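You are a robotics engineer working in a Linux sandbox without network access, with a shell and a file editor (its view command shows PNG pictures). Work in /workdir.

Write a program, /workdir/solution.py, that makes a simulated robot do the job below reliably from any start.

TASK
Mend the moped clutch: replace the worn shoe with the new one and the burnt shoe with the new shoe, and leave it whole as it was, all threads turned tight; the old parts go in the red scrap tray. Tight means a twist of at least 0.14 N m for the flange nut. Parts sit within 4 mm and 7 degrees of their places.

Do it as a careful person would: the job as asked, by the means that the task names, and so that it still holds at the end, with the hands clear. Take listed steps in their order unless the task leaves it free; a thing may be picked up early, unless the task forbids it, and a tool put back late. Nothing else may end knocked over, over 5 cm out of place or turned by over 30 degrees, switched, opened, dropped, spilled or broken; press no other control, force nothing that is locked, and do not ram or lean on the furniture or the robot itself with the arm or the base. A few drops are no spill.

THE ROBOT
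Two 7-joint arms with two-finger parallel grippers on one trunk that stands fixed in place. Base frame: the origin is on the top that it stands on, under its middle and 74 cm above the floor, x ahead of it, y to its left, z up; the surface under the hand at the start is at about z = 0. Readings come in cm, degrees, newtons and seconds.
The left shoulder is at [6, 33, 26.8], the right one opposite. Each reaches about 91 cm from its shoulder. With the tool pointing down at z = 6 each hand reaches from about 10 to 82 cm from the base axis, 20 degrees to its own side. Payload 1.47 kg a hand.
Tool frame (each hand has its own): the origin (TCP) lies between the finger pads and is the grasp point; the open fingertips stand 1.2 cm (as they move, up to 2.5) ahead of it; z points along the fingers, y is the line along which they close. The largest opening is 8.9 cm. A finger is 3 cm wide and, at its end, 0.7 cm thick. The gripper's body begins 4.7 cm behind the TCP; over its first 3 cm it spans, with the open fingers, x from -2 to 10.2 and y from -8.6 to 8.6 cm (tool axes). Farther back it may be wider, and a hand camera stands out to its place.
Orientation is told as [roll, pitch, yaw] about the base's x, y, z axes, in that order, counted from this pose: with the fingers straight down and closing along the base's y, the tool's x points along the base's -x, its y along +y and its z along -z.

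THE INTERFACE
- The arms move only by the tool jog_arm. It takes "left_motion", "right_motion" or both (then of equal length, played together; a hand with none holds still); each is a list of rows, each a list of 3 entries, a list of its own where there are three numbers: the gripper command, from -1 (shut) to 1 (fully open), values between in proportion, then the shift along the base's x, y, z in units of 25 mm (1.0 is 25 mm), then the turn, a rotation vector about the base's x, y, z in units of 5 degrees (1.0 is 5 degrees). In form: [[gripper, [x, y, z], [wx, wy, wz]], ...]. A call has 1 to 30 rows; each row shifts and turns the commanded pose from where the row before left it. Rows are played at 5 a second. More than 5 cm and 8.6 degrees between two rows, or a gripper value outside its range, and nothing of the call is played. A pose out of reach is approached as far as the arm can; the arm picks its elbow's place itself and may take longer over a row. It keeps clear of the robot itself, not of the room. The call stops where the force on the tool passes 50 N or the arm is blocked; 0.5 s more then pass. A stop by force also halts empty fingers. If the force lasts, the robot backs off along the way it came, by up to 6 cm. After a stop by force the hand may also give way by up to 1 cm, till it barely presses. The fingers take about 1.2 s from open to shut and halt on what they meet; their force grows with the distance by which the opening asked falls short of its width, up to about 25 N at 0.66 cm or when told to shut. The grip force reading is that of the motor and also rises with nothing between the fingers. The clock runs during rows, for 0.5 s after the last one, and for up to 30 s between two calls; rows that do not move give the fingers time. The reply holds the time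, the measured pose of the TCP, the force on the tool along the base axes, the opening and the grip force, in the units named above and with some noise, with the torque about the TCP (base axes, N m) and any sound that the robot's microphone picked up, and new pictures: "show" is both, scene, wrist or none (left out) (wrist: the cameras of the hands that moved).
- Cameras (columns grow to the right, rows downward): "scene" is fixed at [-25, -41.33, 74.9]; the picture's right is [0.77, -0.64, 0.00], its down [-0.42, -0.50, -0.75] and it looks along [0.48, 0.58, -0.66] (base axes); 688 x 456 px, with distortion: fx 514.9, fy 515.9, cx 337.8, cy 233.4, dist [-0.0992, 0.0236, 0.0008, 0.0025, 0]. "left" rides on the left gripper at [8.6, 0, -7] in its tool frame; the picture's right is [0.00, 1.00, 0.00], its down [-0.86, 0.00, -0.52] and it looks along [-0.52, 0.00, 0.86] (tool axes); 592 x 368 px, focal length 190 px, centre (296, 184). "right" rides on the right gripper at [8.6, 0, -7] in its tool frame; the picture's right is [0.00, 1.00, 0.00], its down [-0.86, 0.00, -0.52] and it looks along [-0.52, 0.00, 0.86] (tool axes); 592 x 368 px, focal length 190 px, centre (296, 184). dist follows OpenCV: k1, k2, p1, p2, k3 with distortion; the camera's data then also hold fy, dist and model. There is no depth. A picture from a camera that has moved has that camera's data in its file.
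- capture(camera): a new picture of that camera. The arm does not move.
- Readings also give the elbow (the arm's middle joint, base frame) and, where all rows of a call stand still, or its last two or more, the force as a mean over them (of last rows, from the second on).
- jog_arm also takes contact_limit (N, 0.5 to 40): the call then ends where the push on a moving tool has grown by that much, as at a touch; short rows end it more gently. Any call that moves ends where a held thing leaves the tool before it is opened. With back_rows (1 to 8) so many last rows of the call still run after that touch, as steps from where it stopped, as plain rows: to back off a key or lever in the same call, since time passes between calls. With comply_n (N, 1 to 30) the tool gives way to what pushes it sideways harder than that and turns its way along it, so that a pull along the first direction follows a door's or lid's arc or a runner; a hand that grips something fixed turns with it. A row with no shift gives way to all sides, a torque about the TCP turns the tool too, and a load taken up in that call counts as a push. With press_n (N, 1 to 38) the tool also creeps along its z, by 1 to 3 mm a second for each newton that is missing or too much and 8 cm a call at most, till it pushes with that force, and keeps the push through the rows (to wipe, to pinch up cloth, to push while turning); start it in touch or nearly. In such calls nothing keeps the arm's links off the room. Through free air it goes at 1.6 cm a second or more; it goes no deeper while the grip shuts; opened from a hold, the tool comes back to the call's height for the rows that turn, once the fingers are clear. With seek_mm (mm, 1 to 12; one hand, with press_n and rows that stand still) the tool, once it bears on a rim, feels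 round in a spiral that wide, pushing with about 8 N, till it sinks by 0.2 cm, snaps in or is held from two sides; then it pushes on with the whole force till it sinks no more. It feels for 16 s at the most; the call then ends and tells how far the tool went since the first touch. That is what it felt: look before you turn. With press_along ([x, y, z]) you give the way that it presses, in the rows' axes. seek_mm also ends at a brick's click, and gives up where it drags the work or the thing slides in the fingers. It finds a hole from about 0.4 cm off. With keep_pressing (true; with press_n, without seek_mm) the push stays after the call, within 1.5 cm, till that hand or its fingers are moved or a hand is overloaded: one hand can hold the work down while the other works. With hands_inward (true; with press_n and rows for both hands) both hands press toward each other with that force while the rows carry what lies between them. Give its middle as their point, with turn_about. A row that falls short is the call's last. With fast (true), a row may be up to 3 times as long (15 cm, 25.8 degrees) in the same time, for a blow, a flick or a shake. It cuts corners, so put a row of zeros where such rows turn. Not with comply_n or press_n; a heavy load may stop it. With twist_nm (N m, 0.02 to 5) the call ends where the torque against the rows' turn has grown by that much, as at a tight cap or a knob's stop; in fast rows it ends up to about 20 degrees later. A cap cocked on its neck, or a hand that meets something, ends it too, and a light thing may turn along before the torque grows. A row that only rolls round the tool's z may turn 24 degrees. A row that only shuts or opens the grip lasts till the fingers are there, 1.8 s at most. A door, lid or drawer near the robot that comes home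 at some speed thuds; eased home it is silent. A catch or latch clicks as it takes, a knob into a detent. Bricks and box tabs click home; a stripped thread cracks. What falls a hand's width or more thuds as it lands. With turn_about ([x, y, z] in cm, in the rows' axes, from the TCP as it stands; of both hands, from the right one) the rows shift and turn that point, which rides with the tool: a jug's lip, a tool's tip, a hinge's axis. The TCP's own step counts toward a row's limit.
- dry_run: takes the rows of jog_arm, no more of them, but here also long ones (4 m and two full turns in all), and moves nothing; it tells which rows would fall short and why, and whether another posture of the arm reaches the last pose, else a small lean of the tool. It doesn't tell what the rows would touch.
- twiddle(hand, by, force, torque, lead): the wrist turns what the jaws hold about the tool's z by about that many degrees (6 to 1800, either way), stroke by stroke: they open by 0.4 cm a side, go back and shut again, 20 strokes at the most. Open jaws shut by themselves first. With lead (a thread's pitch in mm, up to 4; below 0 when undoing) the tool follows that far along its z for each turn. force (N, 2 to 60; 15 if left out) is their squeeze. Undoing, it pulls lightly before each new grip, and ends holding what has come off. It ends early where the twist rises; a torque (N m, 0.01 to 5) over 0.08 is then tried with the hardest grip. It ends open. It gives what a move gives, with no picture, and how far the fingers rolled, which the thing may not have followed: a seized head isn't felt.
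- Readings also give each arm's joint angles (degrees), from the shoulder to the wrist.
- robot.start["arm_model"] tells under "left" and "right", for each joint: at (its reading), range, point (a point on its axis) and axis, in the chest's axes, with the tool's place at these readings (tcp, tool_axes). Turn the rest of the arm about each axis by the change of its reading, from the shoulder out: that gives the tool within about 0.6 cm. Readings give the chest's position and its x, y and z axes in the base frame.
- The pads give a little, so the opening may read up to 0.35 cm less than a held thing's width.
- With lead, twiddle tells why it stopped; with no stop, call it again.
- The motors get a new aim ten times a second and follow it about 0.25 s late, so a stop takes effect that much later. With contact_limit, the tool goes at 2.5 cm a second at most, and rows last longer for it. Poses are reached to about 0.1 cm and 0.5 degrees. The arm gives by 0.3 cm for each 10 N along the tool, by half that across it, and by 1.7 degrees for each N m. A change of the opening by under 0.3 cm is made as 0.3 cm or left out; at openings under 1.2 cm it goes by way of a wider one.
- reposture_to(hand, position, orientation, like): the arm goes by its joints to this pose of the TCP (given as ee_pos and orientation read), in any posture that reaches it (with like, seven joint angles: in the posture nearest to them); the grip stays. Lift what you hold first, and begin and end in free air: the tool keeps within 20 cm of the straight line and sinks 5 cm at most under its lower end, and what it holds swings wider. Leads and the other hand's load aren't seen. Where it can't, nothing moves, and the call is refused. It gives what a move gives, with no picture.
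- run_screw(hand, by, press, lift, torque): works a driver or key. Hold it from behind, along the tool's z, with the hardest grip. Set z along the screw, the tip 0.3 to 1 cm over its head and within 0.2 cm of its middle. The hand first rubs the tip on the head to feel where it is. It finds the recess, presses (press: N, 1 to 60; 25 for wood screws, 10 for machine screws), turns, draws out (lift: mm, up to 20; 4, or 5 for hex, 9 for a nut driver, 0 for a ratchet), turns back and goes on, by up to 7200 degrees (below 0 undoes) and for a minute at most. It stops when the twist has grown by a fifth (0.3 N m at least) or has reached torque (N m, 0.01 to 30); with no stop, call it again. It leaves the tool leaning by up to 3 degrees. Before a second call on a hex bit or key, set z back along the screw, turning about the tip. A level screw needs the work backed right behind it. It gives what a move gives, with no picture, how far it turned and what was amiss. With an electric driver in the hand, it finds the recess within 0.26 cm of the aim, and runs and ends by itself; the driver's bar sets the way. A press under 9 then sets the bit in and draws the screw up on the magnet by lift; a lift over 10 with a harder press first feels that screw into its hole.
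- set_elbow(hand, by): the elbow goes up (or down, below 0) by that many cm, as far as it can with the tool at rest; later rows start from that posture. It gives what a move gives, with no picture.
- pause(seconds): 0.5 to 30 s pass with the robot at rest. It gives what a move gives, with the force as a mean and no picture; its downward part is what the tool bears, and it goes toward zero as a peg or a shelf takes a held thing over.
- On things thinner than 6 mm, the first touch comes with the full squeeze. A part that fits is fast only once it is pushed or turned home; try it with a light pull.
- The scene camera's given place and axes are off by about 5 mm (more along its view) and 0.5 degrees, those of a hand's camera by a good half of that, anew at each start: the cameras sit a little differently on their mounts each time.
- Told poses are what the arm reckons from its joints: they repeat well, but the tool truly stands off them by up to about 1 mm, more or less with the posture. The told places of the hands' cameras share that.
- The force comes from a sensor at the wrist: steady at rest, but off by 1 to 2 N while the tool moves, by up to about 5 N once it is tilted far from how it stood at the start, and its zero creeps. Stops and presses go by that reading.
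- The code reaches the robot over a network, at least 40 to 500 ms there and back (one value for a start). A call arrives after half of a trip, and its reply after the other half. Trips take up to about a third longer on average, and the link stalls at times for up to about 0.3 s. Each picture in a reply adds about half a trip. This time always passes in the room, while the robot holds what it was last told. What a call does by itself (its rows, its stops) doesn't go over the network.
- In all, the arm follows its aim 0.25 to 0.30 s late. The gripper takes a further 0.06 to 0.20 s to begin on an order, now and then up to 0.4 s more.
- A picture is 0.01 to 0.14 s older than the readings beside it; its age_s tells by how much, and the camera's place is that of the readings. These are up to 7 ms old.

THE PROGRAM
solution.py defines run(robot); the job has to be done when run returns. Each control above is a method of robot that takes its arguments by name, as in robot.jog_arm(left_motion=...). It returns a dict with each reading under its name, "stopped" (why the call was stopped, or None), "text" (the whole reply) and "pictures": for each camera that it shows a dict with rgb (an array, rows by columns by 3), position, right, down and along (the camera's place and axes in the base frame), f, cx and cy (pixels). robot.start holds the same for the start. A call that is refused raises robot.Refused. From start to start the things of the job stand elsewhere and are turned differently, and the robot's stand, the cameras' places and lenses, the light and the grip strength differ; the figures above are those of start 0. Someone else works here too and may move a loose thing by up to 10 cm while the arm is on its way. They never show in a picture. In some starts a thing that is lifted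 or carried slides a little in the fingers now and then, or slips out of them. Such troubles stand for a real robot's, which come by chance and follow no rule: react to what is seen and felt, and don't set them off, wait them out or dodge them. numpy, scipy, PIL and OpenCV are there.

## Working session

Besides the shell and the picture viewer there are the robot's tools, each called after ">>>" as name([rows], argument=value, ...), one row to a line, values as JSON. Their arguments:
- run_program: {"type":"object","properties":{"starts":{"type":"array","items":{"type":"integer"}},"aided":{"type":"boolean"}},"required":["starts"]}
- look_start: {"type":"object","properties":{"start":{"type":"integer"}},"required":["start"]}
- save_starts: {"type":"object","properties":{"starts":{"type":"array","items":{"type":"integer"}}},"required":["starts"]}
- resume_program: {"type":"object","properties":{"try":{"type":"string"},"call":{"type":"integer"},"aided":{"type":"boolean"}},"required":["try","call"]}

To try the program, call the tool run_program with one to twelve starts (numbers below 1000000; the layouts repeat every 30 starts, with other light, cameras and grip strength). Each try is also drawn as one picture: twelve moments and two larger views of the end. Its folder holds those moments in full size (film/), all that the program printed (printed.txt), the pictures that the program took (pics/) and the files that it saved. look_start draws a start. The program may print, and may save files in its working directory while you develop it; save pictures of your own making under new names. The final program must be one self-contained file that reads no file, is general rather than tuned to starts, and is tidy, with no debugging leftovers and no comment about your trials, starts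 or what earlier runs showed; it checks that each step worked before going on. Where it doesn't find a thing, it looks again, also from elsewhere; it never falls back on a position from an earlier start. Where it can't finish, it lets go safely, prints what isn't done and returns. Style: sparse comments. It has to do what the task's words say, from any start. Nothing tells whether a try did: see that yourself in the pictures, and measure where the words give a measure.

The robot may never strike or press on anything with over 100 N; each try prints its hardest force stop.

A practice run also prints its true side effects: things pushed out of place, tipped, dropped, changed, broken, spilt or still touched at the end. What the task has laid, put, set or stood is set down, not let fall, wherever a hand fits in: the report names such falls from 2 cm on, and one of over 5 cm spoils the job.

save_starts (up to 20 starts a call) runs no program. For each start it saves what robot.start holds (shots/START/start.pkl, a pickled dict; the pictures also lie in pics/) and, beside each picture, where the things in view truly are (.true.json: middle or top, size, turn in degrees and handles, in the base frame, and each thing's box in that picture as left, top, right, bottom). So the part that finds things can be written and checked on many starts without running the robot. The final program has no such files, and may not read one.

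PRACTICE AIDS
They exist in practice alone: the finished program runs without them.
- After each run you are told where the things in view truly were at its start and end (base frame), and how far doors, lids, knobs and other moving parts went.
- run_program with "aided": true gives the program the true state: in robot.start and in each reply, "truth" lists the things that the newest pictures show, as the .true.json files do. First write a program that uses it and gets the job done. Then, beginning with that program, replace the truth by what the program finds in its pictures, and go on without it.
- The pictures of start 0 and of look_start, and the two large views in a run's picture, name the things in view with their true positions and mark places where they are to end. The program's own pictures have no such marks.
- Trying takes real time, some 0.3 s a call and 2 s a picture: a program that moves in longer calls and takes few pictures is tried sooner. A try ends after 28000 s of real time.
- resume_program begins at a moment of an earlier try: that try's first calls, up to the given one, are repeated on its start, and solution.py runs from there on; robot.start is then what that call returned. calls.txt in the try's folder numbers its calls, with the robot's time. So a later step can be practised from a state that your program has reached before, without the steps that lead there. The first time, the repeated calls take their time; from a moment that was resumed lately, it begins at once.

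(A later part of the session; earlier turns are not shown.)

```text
truly, at the end (base frame, cm): new shoe middle [34.8, 8.3, 1.4], turned -38.0 degrees; new shoe middle [16.3, 25.6, 1.4], turned -87.0 degrees; clutch bell middle [24.5, 8.0, 6.1], turned -90.0 degrees; flange nut middle [24.5, 8.0, 9.3], turned -90.0 degrees; worn shoe middle [26.4, 7.8, 4.9], turned -90.0 degrees; red scrap tray top [25.5, -11.5, 0.4], turned -90.0 degrees; clutch leaflet middle [55.4, -1.2, 13.3], turned -89.0 degrees; red scrap tray middle [25.5, -11.5, 1.3], turned -90.0 degrees; long head nut middle [31.0, 45.6, 2.1], turned -90.0 degrees; thick washer middle [25.8, 45.6, 2.1], turned -90.0 degrees; red plug cap middle [36.4, 48.8, 3.4], turned -90.0 degrees; hollow dowel middle [20.6, 45.6, 1.6], turned -90.0 degrees; long head nut middle [31.0, 50.0, 2.1], turned -90.0 degrees; thick washer middle [25.8, 50.0, 2.1], turned -90.0 degrees; hollow dowel middle [20.6, 50.0, 1.6], turned -90.0 degrees; wooden peg board middle [28.8, 52.2, 1.2], turned -90.0 degrees
post t 3.4 p [37.99, -38.03, 36.01] o [0.0, 0.2, -179.9] F [-0.3, -0.5, 0.1] M [0.09, -0.04, 0.0] w 8.87 gf 0.0 stop None
post t 7.2 p [29.99, 14.96, 24.97] o [0.0, 0.0, 150.1] F [0.0, 0.0, 0.0] M [-0.01, 0.01, 0.0] w 8.87 gf 0.0 stop None
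post t 8.8 p [36.34, 9.0, 13.92] o [-0.1, -0.1, 128.1] F [-0.2, 0.1, -0.4] M [-0.01, -0.03, 0.0] w 8.87 gf 0.0 stop None
move  t 10.0 p [36.44, 9.01, 6.16] o [-0.1, 0.0, 128.2] F [0.0, 0.0, -0.2] M [0.01, 0.02, 0.0] w 8.87 gf 0.1 stop None
move  t 11.7 p [36.44, 8.93, 5.91] o [0.1, 0.2, 127.8] F [-0.2, 0.0, -0.1] M [0.0, -0.03, 0.01] w 4.64 gf 0.1 stop None
move  t 14.0 p [36.34, 8.99, 2.74] o [0.1, 0.2, 127.8] F [0.0, -0.1, 0.0] M [0.02, -0.01, 0.0] w 4.64 gf 0.0 stop None
grip 0.00 t 16.0 p [36.32, 9.01, 2.68] o [0.1, -0.3, 127.8] F [-0.3, 0.2, 0.0] M [0.02, -0.01, 0.01] w 2.99 gf 28.3 stop None
Traceback (most recent call last):
  File "solution.py", line 109, in run
    state('grip')
    ~~~~~^^^^^^^^
  File "solution.py", line 107, in state
    t = min(c, key=lambda t: np.linalg.norm(np.array(t['centre']) - D.pos(h)))
  File "solution.py", line 107, in <lambda>
    t = min(c, key=lambda t: np.linalg.norm(np.array(t['centre']) - D.pos(h)))
                                                                    ~~~~~^^^
  File "solution.py", line 15, in pos
    def pos(s, h): return np.array(s.last[h + '_ee_pos'], float)
                                   ~~~~~~^^^^^^^^^^^^^^^
KeyError: 'left_ee_pos'

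start 6: the program crashed; ended at 15 s after 12 calls; force stops 0; side effects: clutch new1 is still touched; picture: runs/014_start6/film.png
truly, at the start (base frame, cm): new shoe middle [20.1, 23.4, 1.4], turned -142.0 degrees; new shoe middle [39.6, 22.6, 1.4], turned -158.0 degrees; blue shoe spring middle [29.7, 10.7, 5.9], turned 175.0 degrees; blue shoe spring middle [29.3, 5.3, 5.9], turned 175.0 degrees; clutch bell middle [29.5, 8.0, 6.1], turned -90.0 degrees; flange nut middle [29.5, 8.0, 9.3], turned -90.0 degrees; worn shoe middle [31.4, 7.8, 4.9], turned -90.0 degrees; burnt shoe middle [27.5, 8.2, 4.9], turned 90.0 degrees; red scrap tray top [30.5, -11.5, 0.4], turned -90.0 degrees; clutch leaflet middle [58.1, 1.8, 13.3], turned -90.0 degrees; red scrap tray middle [30.5, -11.5, 1.3], turned -90.0 degrees; long head nut middle [36.0, 45.6, 2.1], turned -90.0 degrees; thick washer middle [30.8, 45.6, 2.1], turned -90.0 degrees; red plug cap middle [41.4, 48.8, 3.4], turned -90.0 degrees; hollow dowel middle [25.6, 45.6, 1.6], turned -90.0 degrees; long head nut middle [36.0, 50.0, 2.1], turned -90.0 degrees
truly, at the end (base frame, cm): new shoe middle [20.1, 23.4, 1.4], turned -142.0 degrees; new shoe middle [39.7, 22.6, 1.4], turned -159.0 degrees; blue shoe spring middle [29.3, 5.3, 5.9], turned 175.0 degrees; clutch bell middle [29.5, 8.0, 6.1], turned -90.0 degrees; flange nut middle [29.5, 8.0, 9.3], turned -90.0 degrees; worn shoe middle [31.4, 7.8, 4.9], turned -90.0 degrees; burnt shoe middle [27.5, 8.2, 4.9], turned 90.0 degrees; red scrap tray top [30.5, -11.5, 0.4], turned -90.0 degrees; long head nut middle [36.0, 45.6, 2.1], turned -90.0 degrees; thick washer middle [30.8, 45.6, 2.1], turned -90.0 degrees; clutch leaflet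 middle [58.1, 1.8, 13.3], turned -90.0 degrees; red plug cap middle [41.4, 48.8, 3.4], turned -90.0 degrees; hollow dowel middle [25.6, 45.6, 1.6], turned -90.0 degrees; long head nut middle [36.0, 50.0, 2.1], turned -90.0 degrees; thick washer middle [30.8, 50.0, 2.1], turned -90.0 degrees; wooden peg board middle [33.8, 52.2, 1.2], turned -90.0 degrees
post t 3.3 p [38.0, -38.01, 36.01] o [-0.2, 0.1, 179.8] F [0.0, 0.1, -0.1] M [-0.02, 0.01, 0.0] w 8.88 gf 0.0 stop None
post t 7.2 p [30.01, 14.98, 25.04] o [0.0, 0.1, 150.2] F [-0.3, -0.2, 0.0] M [0.03, -0.06, 0.01] w 8.88 gf 0.1 stop None
post t 8.5 p [39.53, 20.96, 13.96] o [0.1, -0.1, -172.8] F [-0.7, -0.2, 0.3] M [0.02, -0.1, 0.01] w 8.88 gf 0.1 stop None
move  t 9.5 p [39.49, 20.89, 6.02] o [0.0, 0.1, -173.0] F [-0.3, 0.0, 0.2] M [0.0, -0.05, 0.01] w 8.88 gf 0.0 stop None
move  t 11.0 p [39.45, 20.89, 6.01] o [0.1, 0.2, -173.0] F [-0.1, -0.2, 0.2] M [0.03, -0.02, 0.0] w 4.64 gf 0.1 stop None
move  t 13.3 p [39.59, 20.86, 2.73] o [-0.4, -0.3, -172.9] F [-0.1, -0.8, -0.4] M [0.14, -0.01, -0.01] w 4.64 gf 0.0 stop None
grip 0.00 t 15.2 p [39.61, 20.85, 2.74] o [-0.4, -0.3, -173.1] F [0.0, -0.2, 0.2] M [0.01, -0.08, 0.0] w 3.0 gf 24.7 stop None
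Traceback (most recent call last):
  File "solution.py", line 109, in run
    state('grip')
    ~~~~~^^^^^^^^
  File "solution.py", line 107, in state
    t = min(c, key=lambda t: np.linalg.norm(np.array(t['centre']) - D.pos(h)))
  File "solution.py", line 107, in <lambda>
    t = min(c, key=lambda t: np.linalg.norm(np.array(t['centre']) - D.pos(h)))
                                                                    ~~~~~^^^
  File "solution.py", line 15, in pos
    def pos(s, h): return np.array(s.last[h + '_ee_pos'], float)
                                   ~~~~~~^^^^^^^^^^^^^^^
KeyError: 'left_ee_pos'

start 8: the program crashed; ended at 19 s after 12 calls; force stops 0; side effects: clutch new1 is still touched; picture: runs/014_start8/film.png
truly, at the start (base frame, cm): new shoe middle [13.1, 16.8, 1.4], turned -123.0 degrees; new shoe middle [29.5, 15.7, 1.4], turned -57.0 degrees; blue shoe spring middle [29.7, -4.3, 5.9], turned 175.0 degrees; clutch bell middle [29.5, -7.0, 6.1], turned -90.0 degrees; flange nut middle [29.5, -7.0, 9.3], turned -90.0 degrees; worn shoe middle [31.4, -7.2, 4.9], turned -90.0 degrees; burnt shoe middle [27.6, -6.8, 4.9], turned 90.0 degrees; red scrap tray top [30.5, -26.5, 0.4], turned -90.0 degrees; red plug cap middle [41.4, 33.8, 3.4], turned -90.0 degrees; long head nut middle [36.0, 30.6, 2.1], turned -90.0 degrees; clutch leaflet middle [60.9, -8.3, 13.3], turned -88.0 degrees; thick washer middle [30.8, 30.6, 2.1], turned -90.0 degrees; red scrap tray middle [30.5, -26.5, 1.3], turned -90.0 degrees; long head nut middle [36.0, 35.0, 2.1], turned -90.0 degrees; thick washer middle [30.8, 35.0, 2.1], turned -90.0 degrees; hollow dowel middle [25.6, 30.6, 1.6], turned -90.0 degrees
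truly, at the end (base frame, cm): new shoe middle [13.1, 16.8, 1.4], turned -123.0 degrees; new shoe middle [29.5, 15.8, 1.4], turned -57.0 degrees; clutch bell middle [29.5, -7.0, 6.1], turned -90.0 degrees; flange nut middle [29.5, -7.0, 9.3], turned -90.0 degrees; worn shoe middle [31.4, -7.2, 4.9], turned -90.0 degrees; burnt shoe middle [27.6, -6.8, 4.9], turned 90.0 degrees; red scrap tray top [30.5, -26.5, 0.4], turned -90.0 degrees; red plug cap middle [41.4, 33.8, 3.4], turned -90.0 degrees; wooden peg board middle [33.8, 37.2, 1.2], turned -90.0 degrees; new spark plug middle [41.4, 41.6, 4.7], turned -90.0 degrees; red scrap tray middle [30.5, -26.5, 1.3], turned -90.0 degrees; clutch leaflet middle [60.9, -8.3, 13.3], turned -88.0 degrees
post t 3.4 p [38.01, -37.96, 35.99] o [0.1, -0.1, 179.9] F [0.2, 0.0, 0.2] M [0.0, 0.03, 0.0] w 8.88 gf 0.1 stop None
post t 7.5 p [29.97, 15.03, 25.0] o [0.0, 0.0, 150.2] F [0.2, -0.3, 0.1] M [0.05, 0.02, 0.0] w 8.88 gf 0.0 stop None
post t 9.8 p [31.18, 15.91, 13.99] o [0.0, -0.2, 107.9] F [0.3, -0.3, 0.0] M [0.03, 0.05, 0.01] w 8.88 gf 0.0 stop None
move  t 11.4 p [31.17, 15.93, 6.03] o [0.3, 0.0, 108.0] F [-0.1, 0.4, 0.2] M [-0.05, -0.02, 0.0] w 8.88 gf 0.0 stop None
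move  t 13.5 p [31.15, 15.93, 5.99] o [-0.3, 0.3, 108.1] F [0.2, -0.3, -0.1] M [0.04, 0.02, 0.0] w 4.6 gf 0.1 stop None
move  t 16.1 p [31.21, 15.98, 2.69] o [-0.1, 0.0, 108.1] F [0.0, 0.1, 0.5] M [-0.02, 0.01, 0.0] w 4.6 gf 0.0 stop None
grip 0.00 t 18.8 p [31.19, 16.0, 2.69] o [-0.1, 0.0, 108.1] F [0.1, 0.1, 0.3] M [-0.03, 0.0, 0.0] w 3.0 gf 19.8 stop None
Traceback (most recent call last):
  File "solution.py", line 109, in run
    state('grip')
    ~~~~~^^^^^^^^
  File "solution.py", line 107, in state
    t = min(c, key=lambda t: np.linalg.norm(np.array(t['centre']) - D.pos(h)))
  File "solution.py", line 107, in <lambda>
    t = min(c, key=lambda t: np.linalg.norm(np.array(t['centre']) - D.pos(h)))
                                                                    ~~~~~^^^
  File "solution.py", line 15, in pos
    def pos(s, h): return np.array(s.last[h + '_ee_pos'], float)
                                   ~~~~~~^^^^^^^^^^^^^^^
KeyError: 'left_ee_pos'

start 9: the program crashed; ended at 18 s after 12 calls; force stops 0; side effects: none; picture: runs/014_start9/film.png
truly, at the start (base frame, cm): new shoe middle [38.4, 9.4, 1.4], turned 171.0 degrees; new shoe middle [9.8, 17.0, 1.4], turned -138.0 degrees; blue shoe spring middle [24.7, 10.7, 5.9], turned 175.0 degrees; blue shoe spring middle [24.3, 5.3, 5.9], turned 175.0 degrees; clutch bell middle [24.5, 8.0, 6.1], turned -90.0 degrees; flange nut middle [24.5, 8.0, 9.3], turned -90.0 degrees; worn shoe middle [26.4, 7.8, 4.9], turned -90.0 degrees; burnt shoe middle [22.5, 8.2, 4.9], turned 90.0 degrees; red scrap tray top [25.5, -11.5, 0.4], turned -90.0 degrees; clutch leaflet middle [56.1, -0.6, 13.3], turned -94.0 degrees; long head nut middle [31.0, 45.6, 2.1], turned -90.0 degrees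; red plug cap middle [36.4, 48.8, 3.4], turned -90.0 degrees; thick washer middle [25.8, 45.6, 2.1], turned -90.0 degrees; long head nut middle [31.0, 50.0, 2.1], turned -90.0 degrees; hollow dowel middle [20.6, 45.6, 1.6], turned -90.0 degrees; thick washer middle [25.8, 50.0, 2.1], turned -90.0 degrees
truly, at the end (base frame, cm): new shoe middle [39.7, 18.0, 1.4], turned -177.0 degrees; new shoe middle [9.8, 17.0, 1.4], turned -138.0 degrees; blue shoe spring middle [24.3, 5.3, 5.9], turned 175.0 degrees; clutch bell middle [24.5, 8.0, 6.1], turned -90.0 degrees; flange nut middle [24.5, 8.0, 9.3], turned -90.0 degrees; worn shoe middle [26.4, 7.8, 4.9], turned -90.0 degrees; burnt shoe middle [22.5, 8.2, 4.9], turned 90.0 degrees; red scrap tray top [25.5, -11.5, 0.4], turned -90.0 degrees; clutch leaflet middle [56.1, -0.6, 13.3], turned -94.0 degrees; red scrap tray middle [25.5, -11.5, 1.3], turned -90.0 degrees; long head nut middle [31.0, 45.6, 2.1], turned -90.0 degrees; thick washer middle [25.8, 45.6, 2.1], turned -90.0 degrees; red plug cap middle [36.4, 48.8, 3.4], turned -90.0 degrees; hollow dowel middle [20.6, 45.6, 1.6], turned -90.0 degrees; long head nut middle [31.0, 50.0, 2.1], turned -90.0 degrees; thick washer middle [25.8, 50.0, 2.1], turned -90.0 degrees
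post t 3.5 p [38.05, -38.04, 35.99] o [-0.2, -0.1, -180.0] F [-0.1, 0.0, -0.3] M [-0.01, -0.01, 0.0] w 8.88 gf 0.0 stop None
post t 7.4 p [29.99, 15.0, 24.97] o [-0.1, 0.0, 150.2] F [0.5, 0.3, 0.0] M [-0.06, 0.06, 0.0] w 8.88 gf 0.0 stop None
post t 9.3 p [37.45, 8.03, 13.94] o [-0.1, -0.4, 155.9] F [0.6, -0.1, -0.3] M [0.0, 0.07, 0.01] w 8.88 gf 0.2 stop None
move  t 11.1 p [37.4, 8.02, 6.11] o [0.1, 0.2, 155.9] F [0.4, 0.0, -0.1] M [0.01, 0.06, 0.0] w 8.88 gf 0.1 stop None
move  t 13.1 p [37.47, 7.97, 5.94] o [0.2, 0.3, 156.1] F [0.6, 0.2, 0.2] M [-0.03, 0.09, 0.01] w 4.65 gf 0.1 stop None
move  t 15.5 p [37.5, 7.94, 2.76] o [0.0, -0.2, 156.1] F [0.4, 0.1, 0.0] M [-0.01, 0.06, 0.0] w 4.65 gf 0.1 stop None
grip 0.00 t 17.9 p [37.49, 7.95, 2.78] o [0.0, -0.2, 156.1] F [0.3, 0.0, -0.1] M [0.0, 0.04, 0.0] w 0.0 gf 15.5 stop None
Traceback (most recent call last):
  File "solution.py", line 109, in run
    state('grip')
    ~~~~~^^^^^^^^
  File "solution.py", line 107, in state
    t = min(c, key=lambda t: np.linalg.norm(np.array(t['centre']) - D.pos(h)))
  File "solution.py", line 107, in <lambda>
    t = min(c, key=lambda t: np.linalg.norm(np.array(t['centre']) - D.pos(h)))
                                                                    ~~~~~^^^
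  File "solution.py", line 15, in pos
    def pos(s, h): return np.array(s.last[h + '_ee_pos'], float)
                                   ~~~~~~^^^^^^^^^^^^^^^
KeyError: 'left_ee_pos'

start 12: the program crashed; ended at 16 s after 12 calls; force stops 0; side effects: clutch new1 is still touched; picture: runs/014_start12/film.png
truly, at the start (base frame, cm): new shoe middle [15.1, 19.5, 1.4], turned -56.0 degrees; new shoe middle [37.9, 1.8, 1.4], turned 130.0 degrees; blue shoe spring middle [24.7, 0.7, 5.9], turned 175.0 degrees; blue shoe spring middle [24.3, -4.7, 5.9], turned 175.0 degrees; clutch bell middle [24.5, -2.0, 6.1], turned -90.0 degrees; flange nut middle [24.5, -2.0, 9.3], turned -90.0 degrees; worn shoe middle [26.4, -2.2, 4.9], turned -90.0 degrees; burnt shoe middle [22.6, -1.8, 4.9], turned 90.0 degrees; red scrap tray top [25.5, -21.5, 0.4], turned -90.0 degrees; clutch leaflet middle [55.9, -2.9, 13.3], turned -89.0 degrees; red scrap tray middle [25.5, -21.5, 1.3], turned -90.0 degrees; long head nut middle [31.0, 35.6, 2.1], turned -90.0 degrees; red plug cap middle [36.4, 38.8, 3.4], turned -90.0 degrees; thick washer middle [25.8, 35.6, 2.1], turned -90.0 degrees; long head nut middle [31.0, 40.0, 2.1], turned -90.0 degrees; hollow dowel middle [20.6, 35.6, 1.6], turned -90.0 degrees
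truly, at the end (base frame, cm): new shoe middle [15.1, 19.5, 1.4], turned -56.0 degrees; new shoe middle [37.9, 1.8, 1.4], turned 130.0 degrees; clutch bell middle [24.5, -2.0, 6.1], turned -90.0 degrees; flange nut middle [24.5, -2.0, 9.3], turned -90.0 degrees; worn shoe middle [26.4, -2.2, 4.9], turned -90.0 degrees; burnt shoe middle [22.6, -1.8, 4.9], turned 90.0 degrees; red scrap tray top [25.5, -21.5, 0.4], turned -90.0 degrees; clutch leaflet middle [55.9, -2.9, 13.3], turned -89.0 degrees; red scrap tray middle [25.5, -21.5, 1.3], turned -90.0 degrees; long head nut middle [31.0, 35.6, 2.1], turned -90.0 degrees; thick washer middle [25.8, 35.6, 2.1], turned -90.0 degrees; red plug cap middle [36.4, 38.8, 3.4], turned -90.0 degrees; long head nut middle [31.0, 40.0, 2.1], turned -90.0 degrees; thick washer middle [25.8, 40.0, 2.1], turned -90.0 degrees; wooden peg board middle [28.8, 42.2, 1.2], turned -90.0 degrees; long head nut middle [31.0, 44.4, 2.1], turned -90.0 degrees
post t 3.3 p [37.97, -37.98, 36.03] o [-0.1, 0.1, -179.9] F [-0.4, 0.2, 0.3] M [-0.03, -0.06, 0.0] w 8.88 gf 0.0 stop None
post t 7.0 p [30.01, 15.03, 25.01] o [0.2, 0.2, 149.7] F [0.2, 0.0, -0.1] M [0.0, 0.03, 0.0] w 8.88 gf 0.1 stop None
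post t 8.7 p [36.2, 1.29, 13.99] o [-0.1, -0.2, 114.8] F [-0.1, -0.1, -0.2] M [0.01, -0.02, 0.0] w 8.88 gf 0.1 stop None
move  t 10.1 p [36.29, 1.46, 5.98] o [0.0, 0.2, 115.2] F [-0.1, -0.2, -0.5] M [0.02, -0.01, 0.0] w 8.88 gf 0.1 stop None
move  t 11.7 p [36.31, 1.32, 5.98] o [0.0, 0.1, 115.1] F [-0.1, 0.1, -0.1] M [-0.01, -0.01, 0.0] w 4.63 gf 0.0 stop None
move  t 14.1 p [36.26, 1.42, 2.8] o [0.0, 0.1, 115.2] F [0.1, 0.0, -0.2] M [0.0, 0.01, 0.01] w 4.63 gf 0.1 stop None
grip 0.00 t 16.1 p [36.26, 1.42, 2.8] o [0.0, 0.2, 115.1] F [-0.6, 0.4, 1.1] M [0.03, 0.02, 0.01] w 3.0 gf 27.9 stop None
Traceback (most recent call last):
  File "solution.py", line 109, in run
    state('grip')
    ~~~~~^^^^^^^^
  File "solution.py", line 107, in state
    t = min(c, key=lambda t: np.linalg.norm(np.array(t['centre']) - D.pos(h)))
  File "solution.py", line 107, in <lambda>
    t = min(c, key=lambda t: np.linalg.norm(np.array(t['centre']) - D.pos(h)))
                                                                    ~~~~~^^^
  File "solution.py", line 15, in pos
    def pos(s, h): return np.array(s.last[h + '_ee_pos'], float)
                                   ~~~~~~^^^^^^^^^^^^^^^
KeyError: 'left_ee_pos'

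start 15: the program crashed; ended at 16 s after 12 calls; force stops 0; side effects: clutch new0 is still touched; picture: runs/014_start15/film.png
truly, at the start (base frame, cm): new shoe middle [32.9, -1.0, 1.4], turned 104.0 degrees; new shoe middle [19.5, 13.4, 1.4], turned 48.0 degrees; blue shoe spring middle [19.3, -4.7, 5.9], turned 175.0 degrees; clutch bell middle [19.5, -2.0, 6.1], turned -90.0 degrees; flange nut middle [19.5, -2.0, 9.3], turned -90.0 degrees; worn shoe middle [21.4, -2.2, 4.9], turned -90.0 degrees; burnt shoe middle [17.6, -1.8, 4.9], turned 90.0 degrees; red scrap tray top [20.5, -21.5, 0.4], turned -90.0 degrees; clutch leaflet middle [52.2, -12.9, 13.3], turned -89.0 degrees; red scrap tray middle [20.5, -21.5, 1.3], turned -90.0 degrees; red plug cap middle [31.4, 38.8, 3.4], turned -90.0 degrees; long head nut middle [26.0, 35.6, 2.1], turned -90.0 degrees
truly, at the end (base frame, cm): new shoe middle [32.9, -1.0, 1.4], turned 104.0 degrees; new shoe middle [19.5, 13.4, 1.4], turned 48.0 degrees; clutch bell middle [19.5, -2.0, 6.1], turned -90.0 degrees; flange nut middle [19.5, -2.0, 9.3], turned -90.0 degrees; red scrap tray top [20.5, -21.5, 0.4], turned -90.0 degrees; red scrap tray middle [20.5, -21.5, 1.3], turned -90.0 degrees; clutch leaflet middle [52.2, -12.9, 13.3], turned -89.0 degrees; long head nut middle [26.0, 35.6, 2.1], turned -90.0 degrees; thick washer middle [20.8, 35.6, 2.1], turned -90.0 degrees; red plug cap middle [31.4, 38.8, 3.4], turned -90.0 degrees; hollow dowel middle [15.6, 35.6, 1.6], turned -90.0 degrees; long head nut middle [26.0, 40.0, 2.1], turned -90.0 degrees; thick washer middle [20.8, 40.0, 2.1], turned -90.0 degrees; hollow dowel middle [15.6, 40.0, 1.6], turned -90.0 degrees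; wooden peg board middle [23.8, 42.2, 1.2], turned -90.0 degrees
post t 3.3 p [38.02, -38.05, 36.02] o [0.1, -0.3, 180.0] F [0.2, 0.0, 0.0] M [0.01, 0.02, 0.0] w 8.88 gf 0.0 stop None
post t 7.0 p [30.04, 14.99, 24.94] o [0.1, 0.0, 149.9] F [0.0, 0.0, 0.0] M [0.0, 0.0, 0.0] w 8.88 gf 0.0 stop None
post t 8.8 p [31.24, -0.72, 13.96] o [0.2, -0.2, 89.0] F [0.2, -0.1, -0.1] M [0.01, 0.02, 0.01] w 8.88 gf 0.0 stop None
move  t 9.8 p [31.28, -0.66, 6.05] o [-0.1, 0.0, 89.1] F [-0.3, -0.1, -0.1] M [0.02, -0.05, 0.0] w 8.88 gf 0.0 stop None
move  t 11.3 p [31.23, -0.68, 5.94] o [-0.2, 0.0, 89.1] F [0.0, -0.1, 0.0] M [0.01, 0.0, 0.0] w 4.56 gf 0.1 stop None
move  t 13.9 p [31.26, -0.7, 2.8] o [0.1, 0.1, 89.0] F [0.0, 0.3, 0.2] M [-0.02, 0.01, -0.01] w 4.56 gf 0.3 stop stopped in row 8 (left hand): the force on the tool changed by as much as was asked; the commanded pose now lies on the row's line, as far along as the tool got
grip 0.00 t 15.8 p [31.23, -0.66, 2.8] o [0.1, 0.0, 89.0] F [0.1, -0.2, -0.1] M [-0.06, -0.01, 0.01] w 3.0 gf 27.9 stop None
Traceback (most recent call last):
  File "solution.py", line 109, in run
    state('grip')
    ~~~~~^^^^^^^^
  File "solution.py", line 107, in state
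    t = min(c, key=lambda t: np.linalg.norm(np.array(t['centre']) - D.pos(h)))
  File "solution.py", line 107, in <lambda>
    t = min(c, key=lambda t: np.linalg.norm(np.array(t['centre']) - D.pos(h)))
                                                                    ~~~~~^^^
  File "solution.py", line 15, in pos
    def pos(s, h): return np.array(s.last[h + '_ee_pos'], float)
                                   ~~~~~~^^^^^^^^^^^^^^^
KeyError: 'left_ee_pos'

start 16: the program crashed; ended at 16 s after 12 calls; force stops 0; side effects: clutch new1 is still touched; picture: runs/014_start16/film.png
truly, at the start (base frame, cm): new shoe middle [25.0, 24.2, 1.4], turned -125.0 degrees; new shoe middle [27.9, 11.6, 1.4], turned -41.0 degrees; blue shoe spring middle [24.7, 0.7, 5.9], turned 175.0 degrees; clutch bell middle [24.5, -2.0, 6.1], turned -90.0 degrees; flange nut middle [24.5, -2.0, 9.3], turned -90.0 degrees; worn shoe middle [26.4, -2.2, 4.9], turned -90.0 degrees; burnt shoe middle [22.6, -1.8, 4.9], turned 90.0 degrees; red scrap tray top [25.5, -21.5, 0.4], turned -90.0 degrees; clutch leaflet middle [54.9, -2.0, 13.3], turned -89.0 degrees; red scrap tray middle [25.5, -21.5, 1.3], turned -90.0 degrees; long head nut middle [31.0, 35.6, 2.1], turned -90.0 degrees; red plug cap middle [36.4, 38.8, 3.4], turned -90.0 degrees; thick washer middle [25.8, 35.6, 2.1], turned -90.0 degrees; long head nut middle [31.0, 40.0, 2.1], turned -90.0 degrees; hollow dowel middle [20.6, 35.6, 1.6], turned -90.0 degrees; thick washer middle [25.8, 40.0, 2.1], turned -90.0 degrees
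truly, at the end (base frame, cm): new shoe middle [25.0, 24.2, 1.4], turned -125.0 degrees; new shoe middle [27.9, 11.6, 1.4], turned -41.0 degrees; clutch bell middle [24.5, -2.0, 6.1], turned -90.0 degrees; flange nut middle [24.5, -2.0, 9.3], turned -90.0 degrees; worn shoe middle [26.4, -2.2, 4.9], turned -90.0 degrees; burnt shoe middle [22.6, -1.8, 4.9], turned 90.0 degrees; red scrap tray top [25.5, -21.5, 0.4], turned -90.0 degrees; hollow dowel middle [20.6, 35.6, 1.6], turned -90.0 degrees; red plug cap middle [36.4, 38.8, 3.4], turned -90.0 degrees; clutch leaflet middle [54.9, -2.0, 13.3], turned -89.0 degrees; wooden peg board middle [28.8, 42.2, 1.2], turned -90.0 degrees; red scrap tray middle [25.5, -21.5, 1.3], turned -90.0 degrees; hollow dowel middle [20.6, 48.8, 1.6], turned -90.0 degrees
post t 3.4 p [37.99, -38.01, 36.03] o [0.1, -0.1, 179.9] F [-0.3, 0.2, 0.1] M [-0.03, -0.04, 0.0] w 8.87 gf 0.1 stop None
post t 7.1 p [29.96, 14.98, 25.04] o [0.0, 0.1, 149.8] F [0.3, -0.1, 0.0] M [0.02, 0.04, -0.01] w 8.87 gf 0.1 stop None
post t 8.4 p [29.41, 12.3, 14.03] o [0.0, -0.1, 124.1] F [0.1, 0.1, -0.2] M [-0.01, 0.02, 0.01] w 8.87 gf 0.1 stop None
move  t 9.7 p [29.43, 12.25, 6.01] o [0.0, 0.0, 124.1] F [-0.3, 0.3, -0.1] M [-0.04, -0.04, 0.0] w 8.87 gf 0.1 stop None
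move  t 11.2 p [29.44, 12.25, 6.0] o [0.0, 0.1, 123.7] F [0.1, 0.0, 0.2] M [0.0, 0.02, 0.0] w 4.56 gf 0.1 stop None
move  t 13.6 p [29.51, 12.28, 2.75] o [0.0, 0.1, 124.1] F [0.0, -0.1, 0.3] M [0.01, 0.01, 0.0] w 4.56 gf 0.1 stop None
grip 0.00 t 15.5 p [29.52, 12.27, 2.75] o [0.0, 0.1, 124.1] F [0.0, 0.2, 0.2] M [0.04, 0.02, 0.0] w 2.99 gf 27.7 stop None
Traceback (most recent call last):
  File "solution.py", line 109, in run
    state('grip')
    ~~~~~^^^^^^^^
  File "solution.py", line 107, in state
    t = min(c, key=lambda t: np.linalg.norm(np.array(t['centre']) - D.pos(h)))
  File "solution.py", line 107, in <lambda>
    t = min(c, key=lambda t: np.linalg.norm(np.array(t['centre']) - D.pos(h)))
                                                                    ~~~~~^^^
  File "solution.py", line 15, in pos
    def pos(s, h): return np.array(s.last[h + '_ee_pos'], float)
                                   ~~~~~~^^^^^^^^^^^^^^^
KeyError: 'left_ee_pos'

start 20: the program crashed; ended at 22 s after 12 calls; force stops 0; side effects: clutch new0 is still touched; picture: runs/014_start20/film.png
truly, at the start (base frame, cm): new shoe middle [30.3, 5.7, 1.4], turned -39.0 degrees; new shoe middle [3.8, 21.6, 1.4], turned 169.0 degrees; blue shoe spring middle [19.7, 5.7, 5.9], turned 175.0 degrees; blue shoe spring middle [19.3, 0.3, 5.9], turned 175.0 degrees; clutch bell middle [19.5, 3.0, 6.1], turned -90.0 degrees; flange nut middle [19.5, 3.0, 9.3], turned -90.0 degrees; worn shoe middle [21.4, 2.8, 4.9], turned -90.0 degrees; burnt shoe middle [17.6, 3.2, 4.9], turned 90.0 degrees; red scrap tray top [20.5, -16.5, 0.4], turned -90.0 degrees; clutch leaflet middle [50.1, -6.6, 13.3], turned -93.0 degrees; red scrap tray middle [20.5, -16.5, 1.3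], turned -90.0 degrees; red plug cap middle [31.4, 43.8, 3.4], turned -90.0 degrees; long head nut middle [26.0, 40.6, 2.1], turned -90.0 degrees
truly, at the end (base frame, cm): new shoe middle [30.3, 5.7, 1.4], turned -40.0 degrees; new shoe middle [3.8, 21.6, 1.4], turned 169.0 degrees; blue shoe spring middle [19.3, 0.3, 5.9], turned 175.0 degrees; clutch bell middle [19.5, 3.0, 6.1], turned -90.0 degrees; flange nut middle [19.5, 3.0, 9.3], turned -90.0 degrees; worn shoe middle [21.4, 2.8, 4.9], turned -90.0 degrees; burnt shoe middle [17.6, 3.2, 4.9], turned 90.0 degrees; red scrap tray top [20.5, -16.5, 0.4], turned -90.0 degrees; clutch leaflet middle [50.1, -6.6, 13.3], turned -93.0 degrees; red scrap tray middle [20.5, -16.5, 1.3], turned -90.0 degrees; long head nut middle [26.0, 40.6, 2.1], turned -90.0 degrees; thick washer middle [20.8, 40.6, 2.1], turned -90.0 degrees; red plug cap middle [31.4, 43.8, 3.4], turned -90.0 degrees; hollow dowel middle [15.6, 40.6, 1.6], turned -90.0 degrees; long head nut middle [26.0, 45.0, 2.1], turned -90.0 degrees; thick washer middle [20.8, 45.0, 2.1], turned -90.0 degrees
post t 3.5 p [37.99, -38.01, 36.06] o [-0.1, 0.2, 180.0] F [-0.1, 0.0, -0.1] M [-0.01, -0.01, -0.01] w 8.88 gf 0.1 stop None
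post t 7.6 p [29.99, 15.04, 25.04] o [0.2, 0.0, 149.9] F [0.3, -0.2, 0.2] M [0.04, 0.04, 0.0] w 8.88 gf 0.0 stop None
post t 10.0 p [31.81, 6.44, 13.93] o [-0.1, 0.0, 126.1] F [0.2, 0.5, 0.0] M [-0.08, 0.04, 0.0] w 8.88 gf 0.0 stop None
move  t 12.2 p [31.76, 6.43, 6.06] o [-0.1, -0.2, 126.1] F [-0.2, 0.1, 0.0] M [0.0, -0.02, 0.02] w 8.88 gf 0.1 stop None
move  t 14.9 p [31.91, 6.41, 6.06] o [0.3, 0.2, 125.6] F [0.2, -0.1, 0.1] M [0.01, 0.02, 0.0] w 4.65 gf 0.0 stop None
move  t 17.7 p [31.8, 6.45, 2.68] o [-0.1, -0.1, 126.1] F [0.4, -0.1, -0.1] M [0.01, 0.05, 0.01] w 4.65 gf 0.1 stop None
grip 0.00 t 20.7 p [31.83, 6.44, 2.71] o [-0.2, -0.1, 126.2] F [0.7, -0.3, 0.0] M [0.04, 0.04, 0.0] w 3.0 gf 23.5 stop None
Traceback (most recent call last):
  File "solution.py", line 109, in run
    state('grip')
    ~~~~~^^^^^^^^
  File "solution.py", line 107, in state
    t = min(c, key=lambda t: np.linalg.norm(np.array(t['centre']) - D.pos(h)))
  File "solution.py", line 107, in <lambda>
    t = min(c, key=lambda t: np.linalg.norm(np.array(t['centre']) - D.pos(h)))
                                                                    ~~~~~^^^
  File "solution.py", line 15, in pos
    def pos(s, h): return np.array(s.last[h + '_ee_pos'], float)
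                                   ~~~~~~^^^^^^^^^^^^^^^
KeyError: 'left_ee_pos'

start 21: the program crashed; ended at 16 s after 12 calls; force stops 0; side effects: clutch new1 is still touched; picture: runs/014_start21/film.png
truly, at the start (base frame, cm): new shoe middle [22.3, 22.7, 1.4], turned 45.0 degrees; new shoe middle [31.6, 3.4, 1.4], turned 173.0 degrees; blue shoe spring middle [19.7, 0.7, 5.9], turned 175.0 degrees; clutch bell middle [19.5, -2.0, 6.1], turned -90.0 degrees; flange nut middle [19.5, -2.0, 9.3], turned -90.0 degrees; worn shoe middle [21.4, -2.2, 4.9], turned -90.0 degrees; burnt shoe middle [17.6, -1.8, 4.9], turned 90.0 degrees; red scrap tray top [20.5, -21.5, 0.4], turned -90.0 degrees; clutch leaflet middle [51.6, -9.5, 13.3], turned -87.0 degrees; red scrap tray middle [20.5, -21.5, 1.3], turned -90.0 degrees; red plug cap middle [31.4, 38.8, 3.4], turned -90.0 degrees; long head nut middle [26.0, 35.6, 2.1], turned -90.0 degrees; thick washer middle [20.8, 35.6, 2.1], turned -90.0 degrees; long head nut middle [26.0, 40.0, 2.1], turned -90.0 degrees; thick washer middle [20.8, 40.0, 2.1], turned -90.0 degrees; new spark plug middle [31.4, 46.6, 4.7], turned -90.0 degrees
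truly, at the end (base frame, cm): new shoe middle [22.3, 22.7, 1.4], turned 45.0 degrees; new shoe middle [31.6, 3.4, 1.4], turned 172.0 degrees; blue shoe spring middle [19.7, 0.7, 5.9], turned 175.0 degrees; clutch bell middle [19.5, -2.0, 6.1], turned -90.0 degrees; flange nut middle [19.5, -2.0, 9.3], turned -90.0 degrees; worn shoe middle [21.4, -2.2, 4.9], turned -90.0 degrees; burnt shoe middle [17.6, -1.8, 4.9], turned 90.0 degrees; red scrap tray top [20.5, -21.5, 0.4], turned -90.0 degrees; clutch leaflet middle [51.6, -9.5, 13.3], turned -87.0 degrees; red scrap tray middle [20.5, -21.5, 1.3], turned -90.0 degrees; long head nut middle [26.0, 35.6, 2.1], turned -90.0 degrees; thick washer middle [20.8, 35.6, 2.1], turned -90.0 degrees; red plug cap middle [31.4, 38.8, 3.4], turned -90.0 degrees; long head nut middle [26.0, 40.0, 2.1], turned -90.0 degrees; thick washer middle [20.8, 40.0, 2.1], turned -90.0 degrees; wooden peg board middle [23.8, 42.2, 1.2], turned -90.0 degrees
post t 3.3 p [37.98, -37.95, 36.0] o [0.2, -0.1, 179.8] F [0.1, -0.2, 0.3] M [0.03, 0.02, 0.0] w 8.87 gf 0.0 stop None
post t 7.0 p [30.01, 15.02, 25.0] o [0.2, 0.0, 150.0] F [0.1, -0.2, 0.0] M [0.02, 0.0, 0.01] w 8.87 gf 0.1 stop None
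post t 8.6 p [30.67, 1.98, 13.94] o [0.0, -0.1, 157.9] F [0.2, -0.1, 0.2] M [0.02, 0.03, 0.0] w 8.87 gf 0.1 stop None
move  t 9.7 p [30.75, 1.91, 6.07] o [0.1, -0.1, 158.0] F [-0.2, 0.0, 0.0] M [-0.01, -0.04, 0.01] w 8.87 gf 0.0 stop None
move  t 11.1 p [30.73, 1.98, 6.04] o [-0.1, 0.0, 158.0] F [0.2, 0.0, 0.1] M [0.0, 0.03, 0.01] w 4.64 gf 0.0 stop None
move  t 13.5 p [30.71, 2.0, 2.64] o [-0.2, 0.0, 158.0] F [0.2, -0.1, 0.1] M [0.01, 0.03, 0.0] w 4.64 gf 0.0 stop None
grip 0.00 t 15.4 p [30.72, 1.98, 2.65] o [-0.1, 0.1, 158.0] F [0.4, 0.0, 0.2] M [-0.04, 0.02, 0.01] w 3.01 gf 26.5 stop None
Traceback (most recent call last):
  File "solution.py", line 109, in run
    state('grip')
    ~~~~~^^^^^^^^
  File "solution.py", line 107, in state
    t = min(c, key=lambda t: np.linalg.norm(np.array(t['centre']) - D.pos(h)))
  File "solution.py", line 107, in <lambda>
    t = min(c, key=lambda t: np.linalg.norm(np.array(t['centre']) - D.pos(h)))
                                                                    ~~~~~^^^
  File "solution.py", line 15, in pos
    def pos(s, h): return np.array(s.last[h + '_ee_pos'], float)
                                   ~~~~~~^^^^^^^^^^^^^^^
KeyError: 'left_ee_pos'
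```

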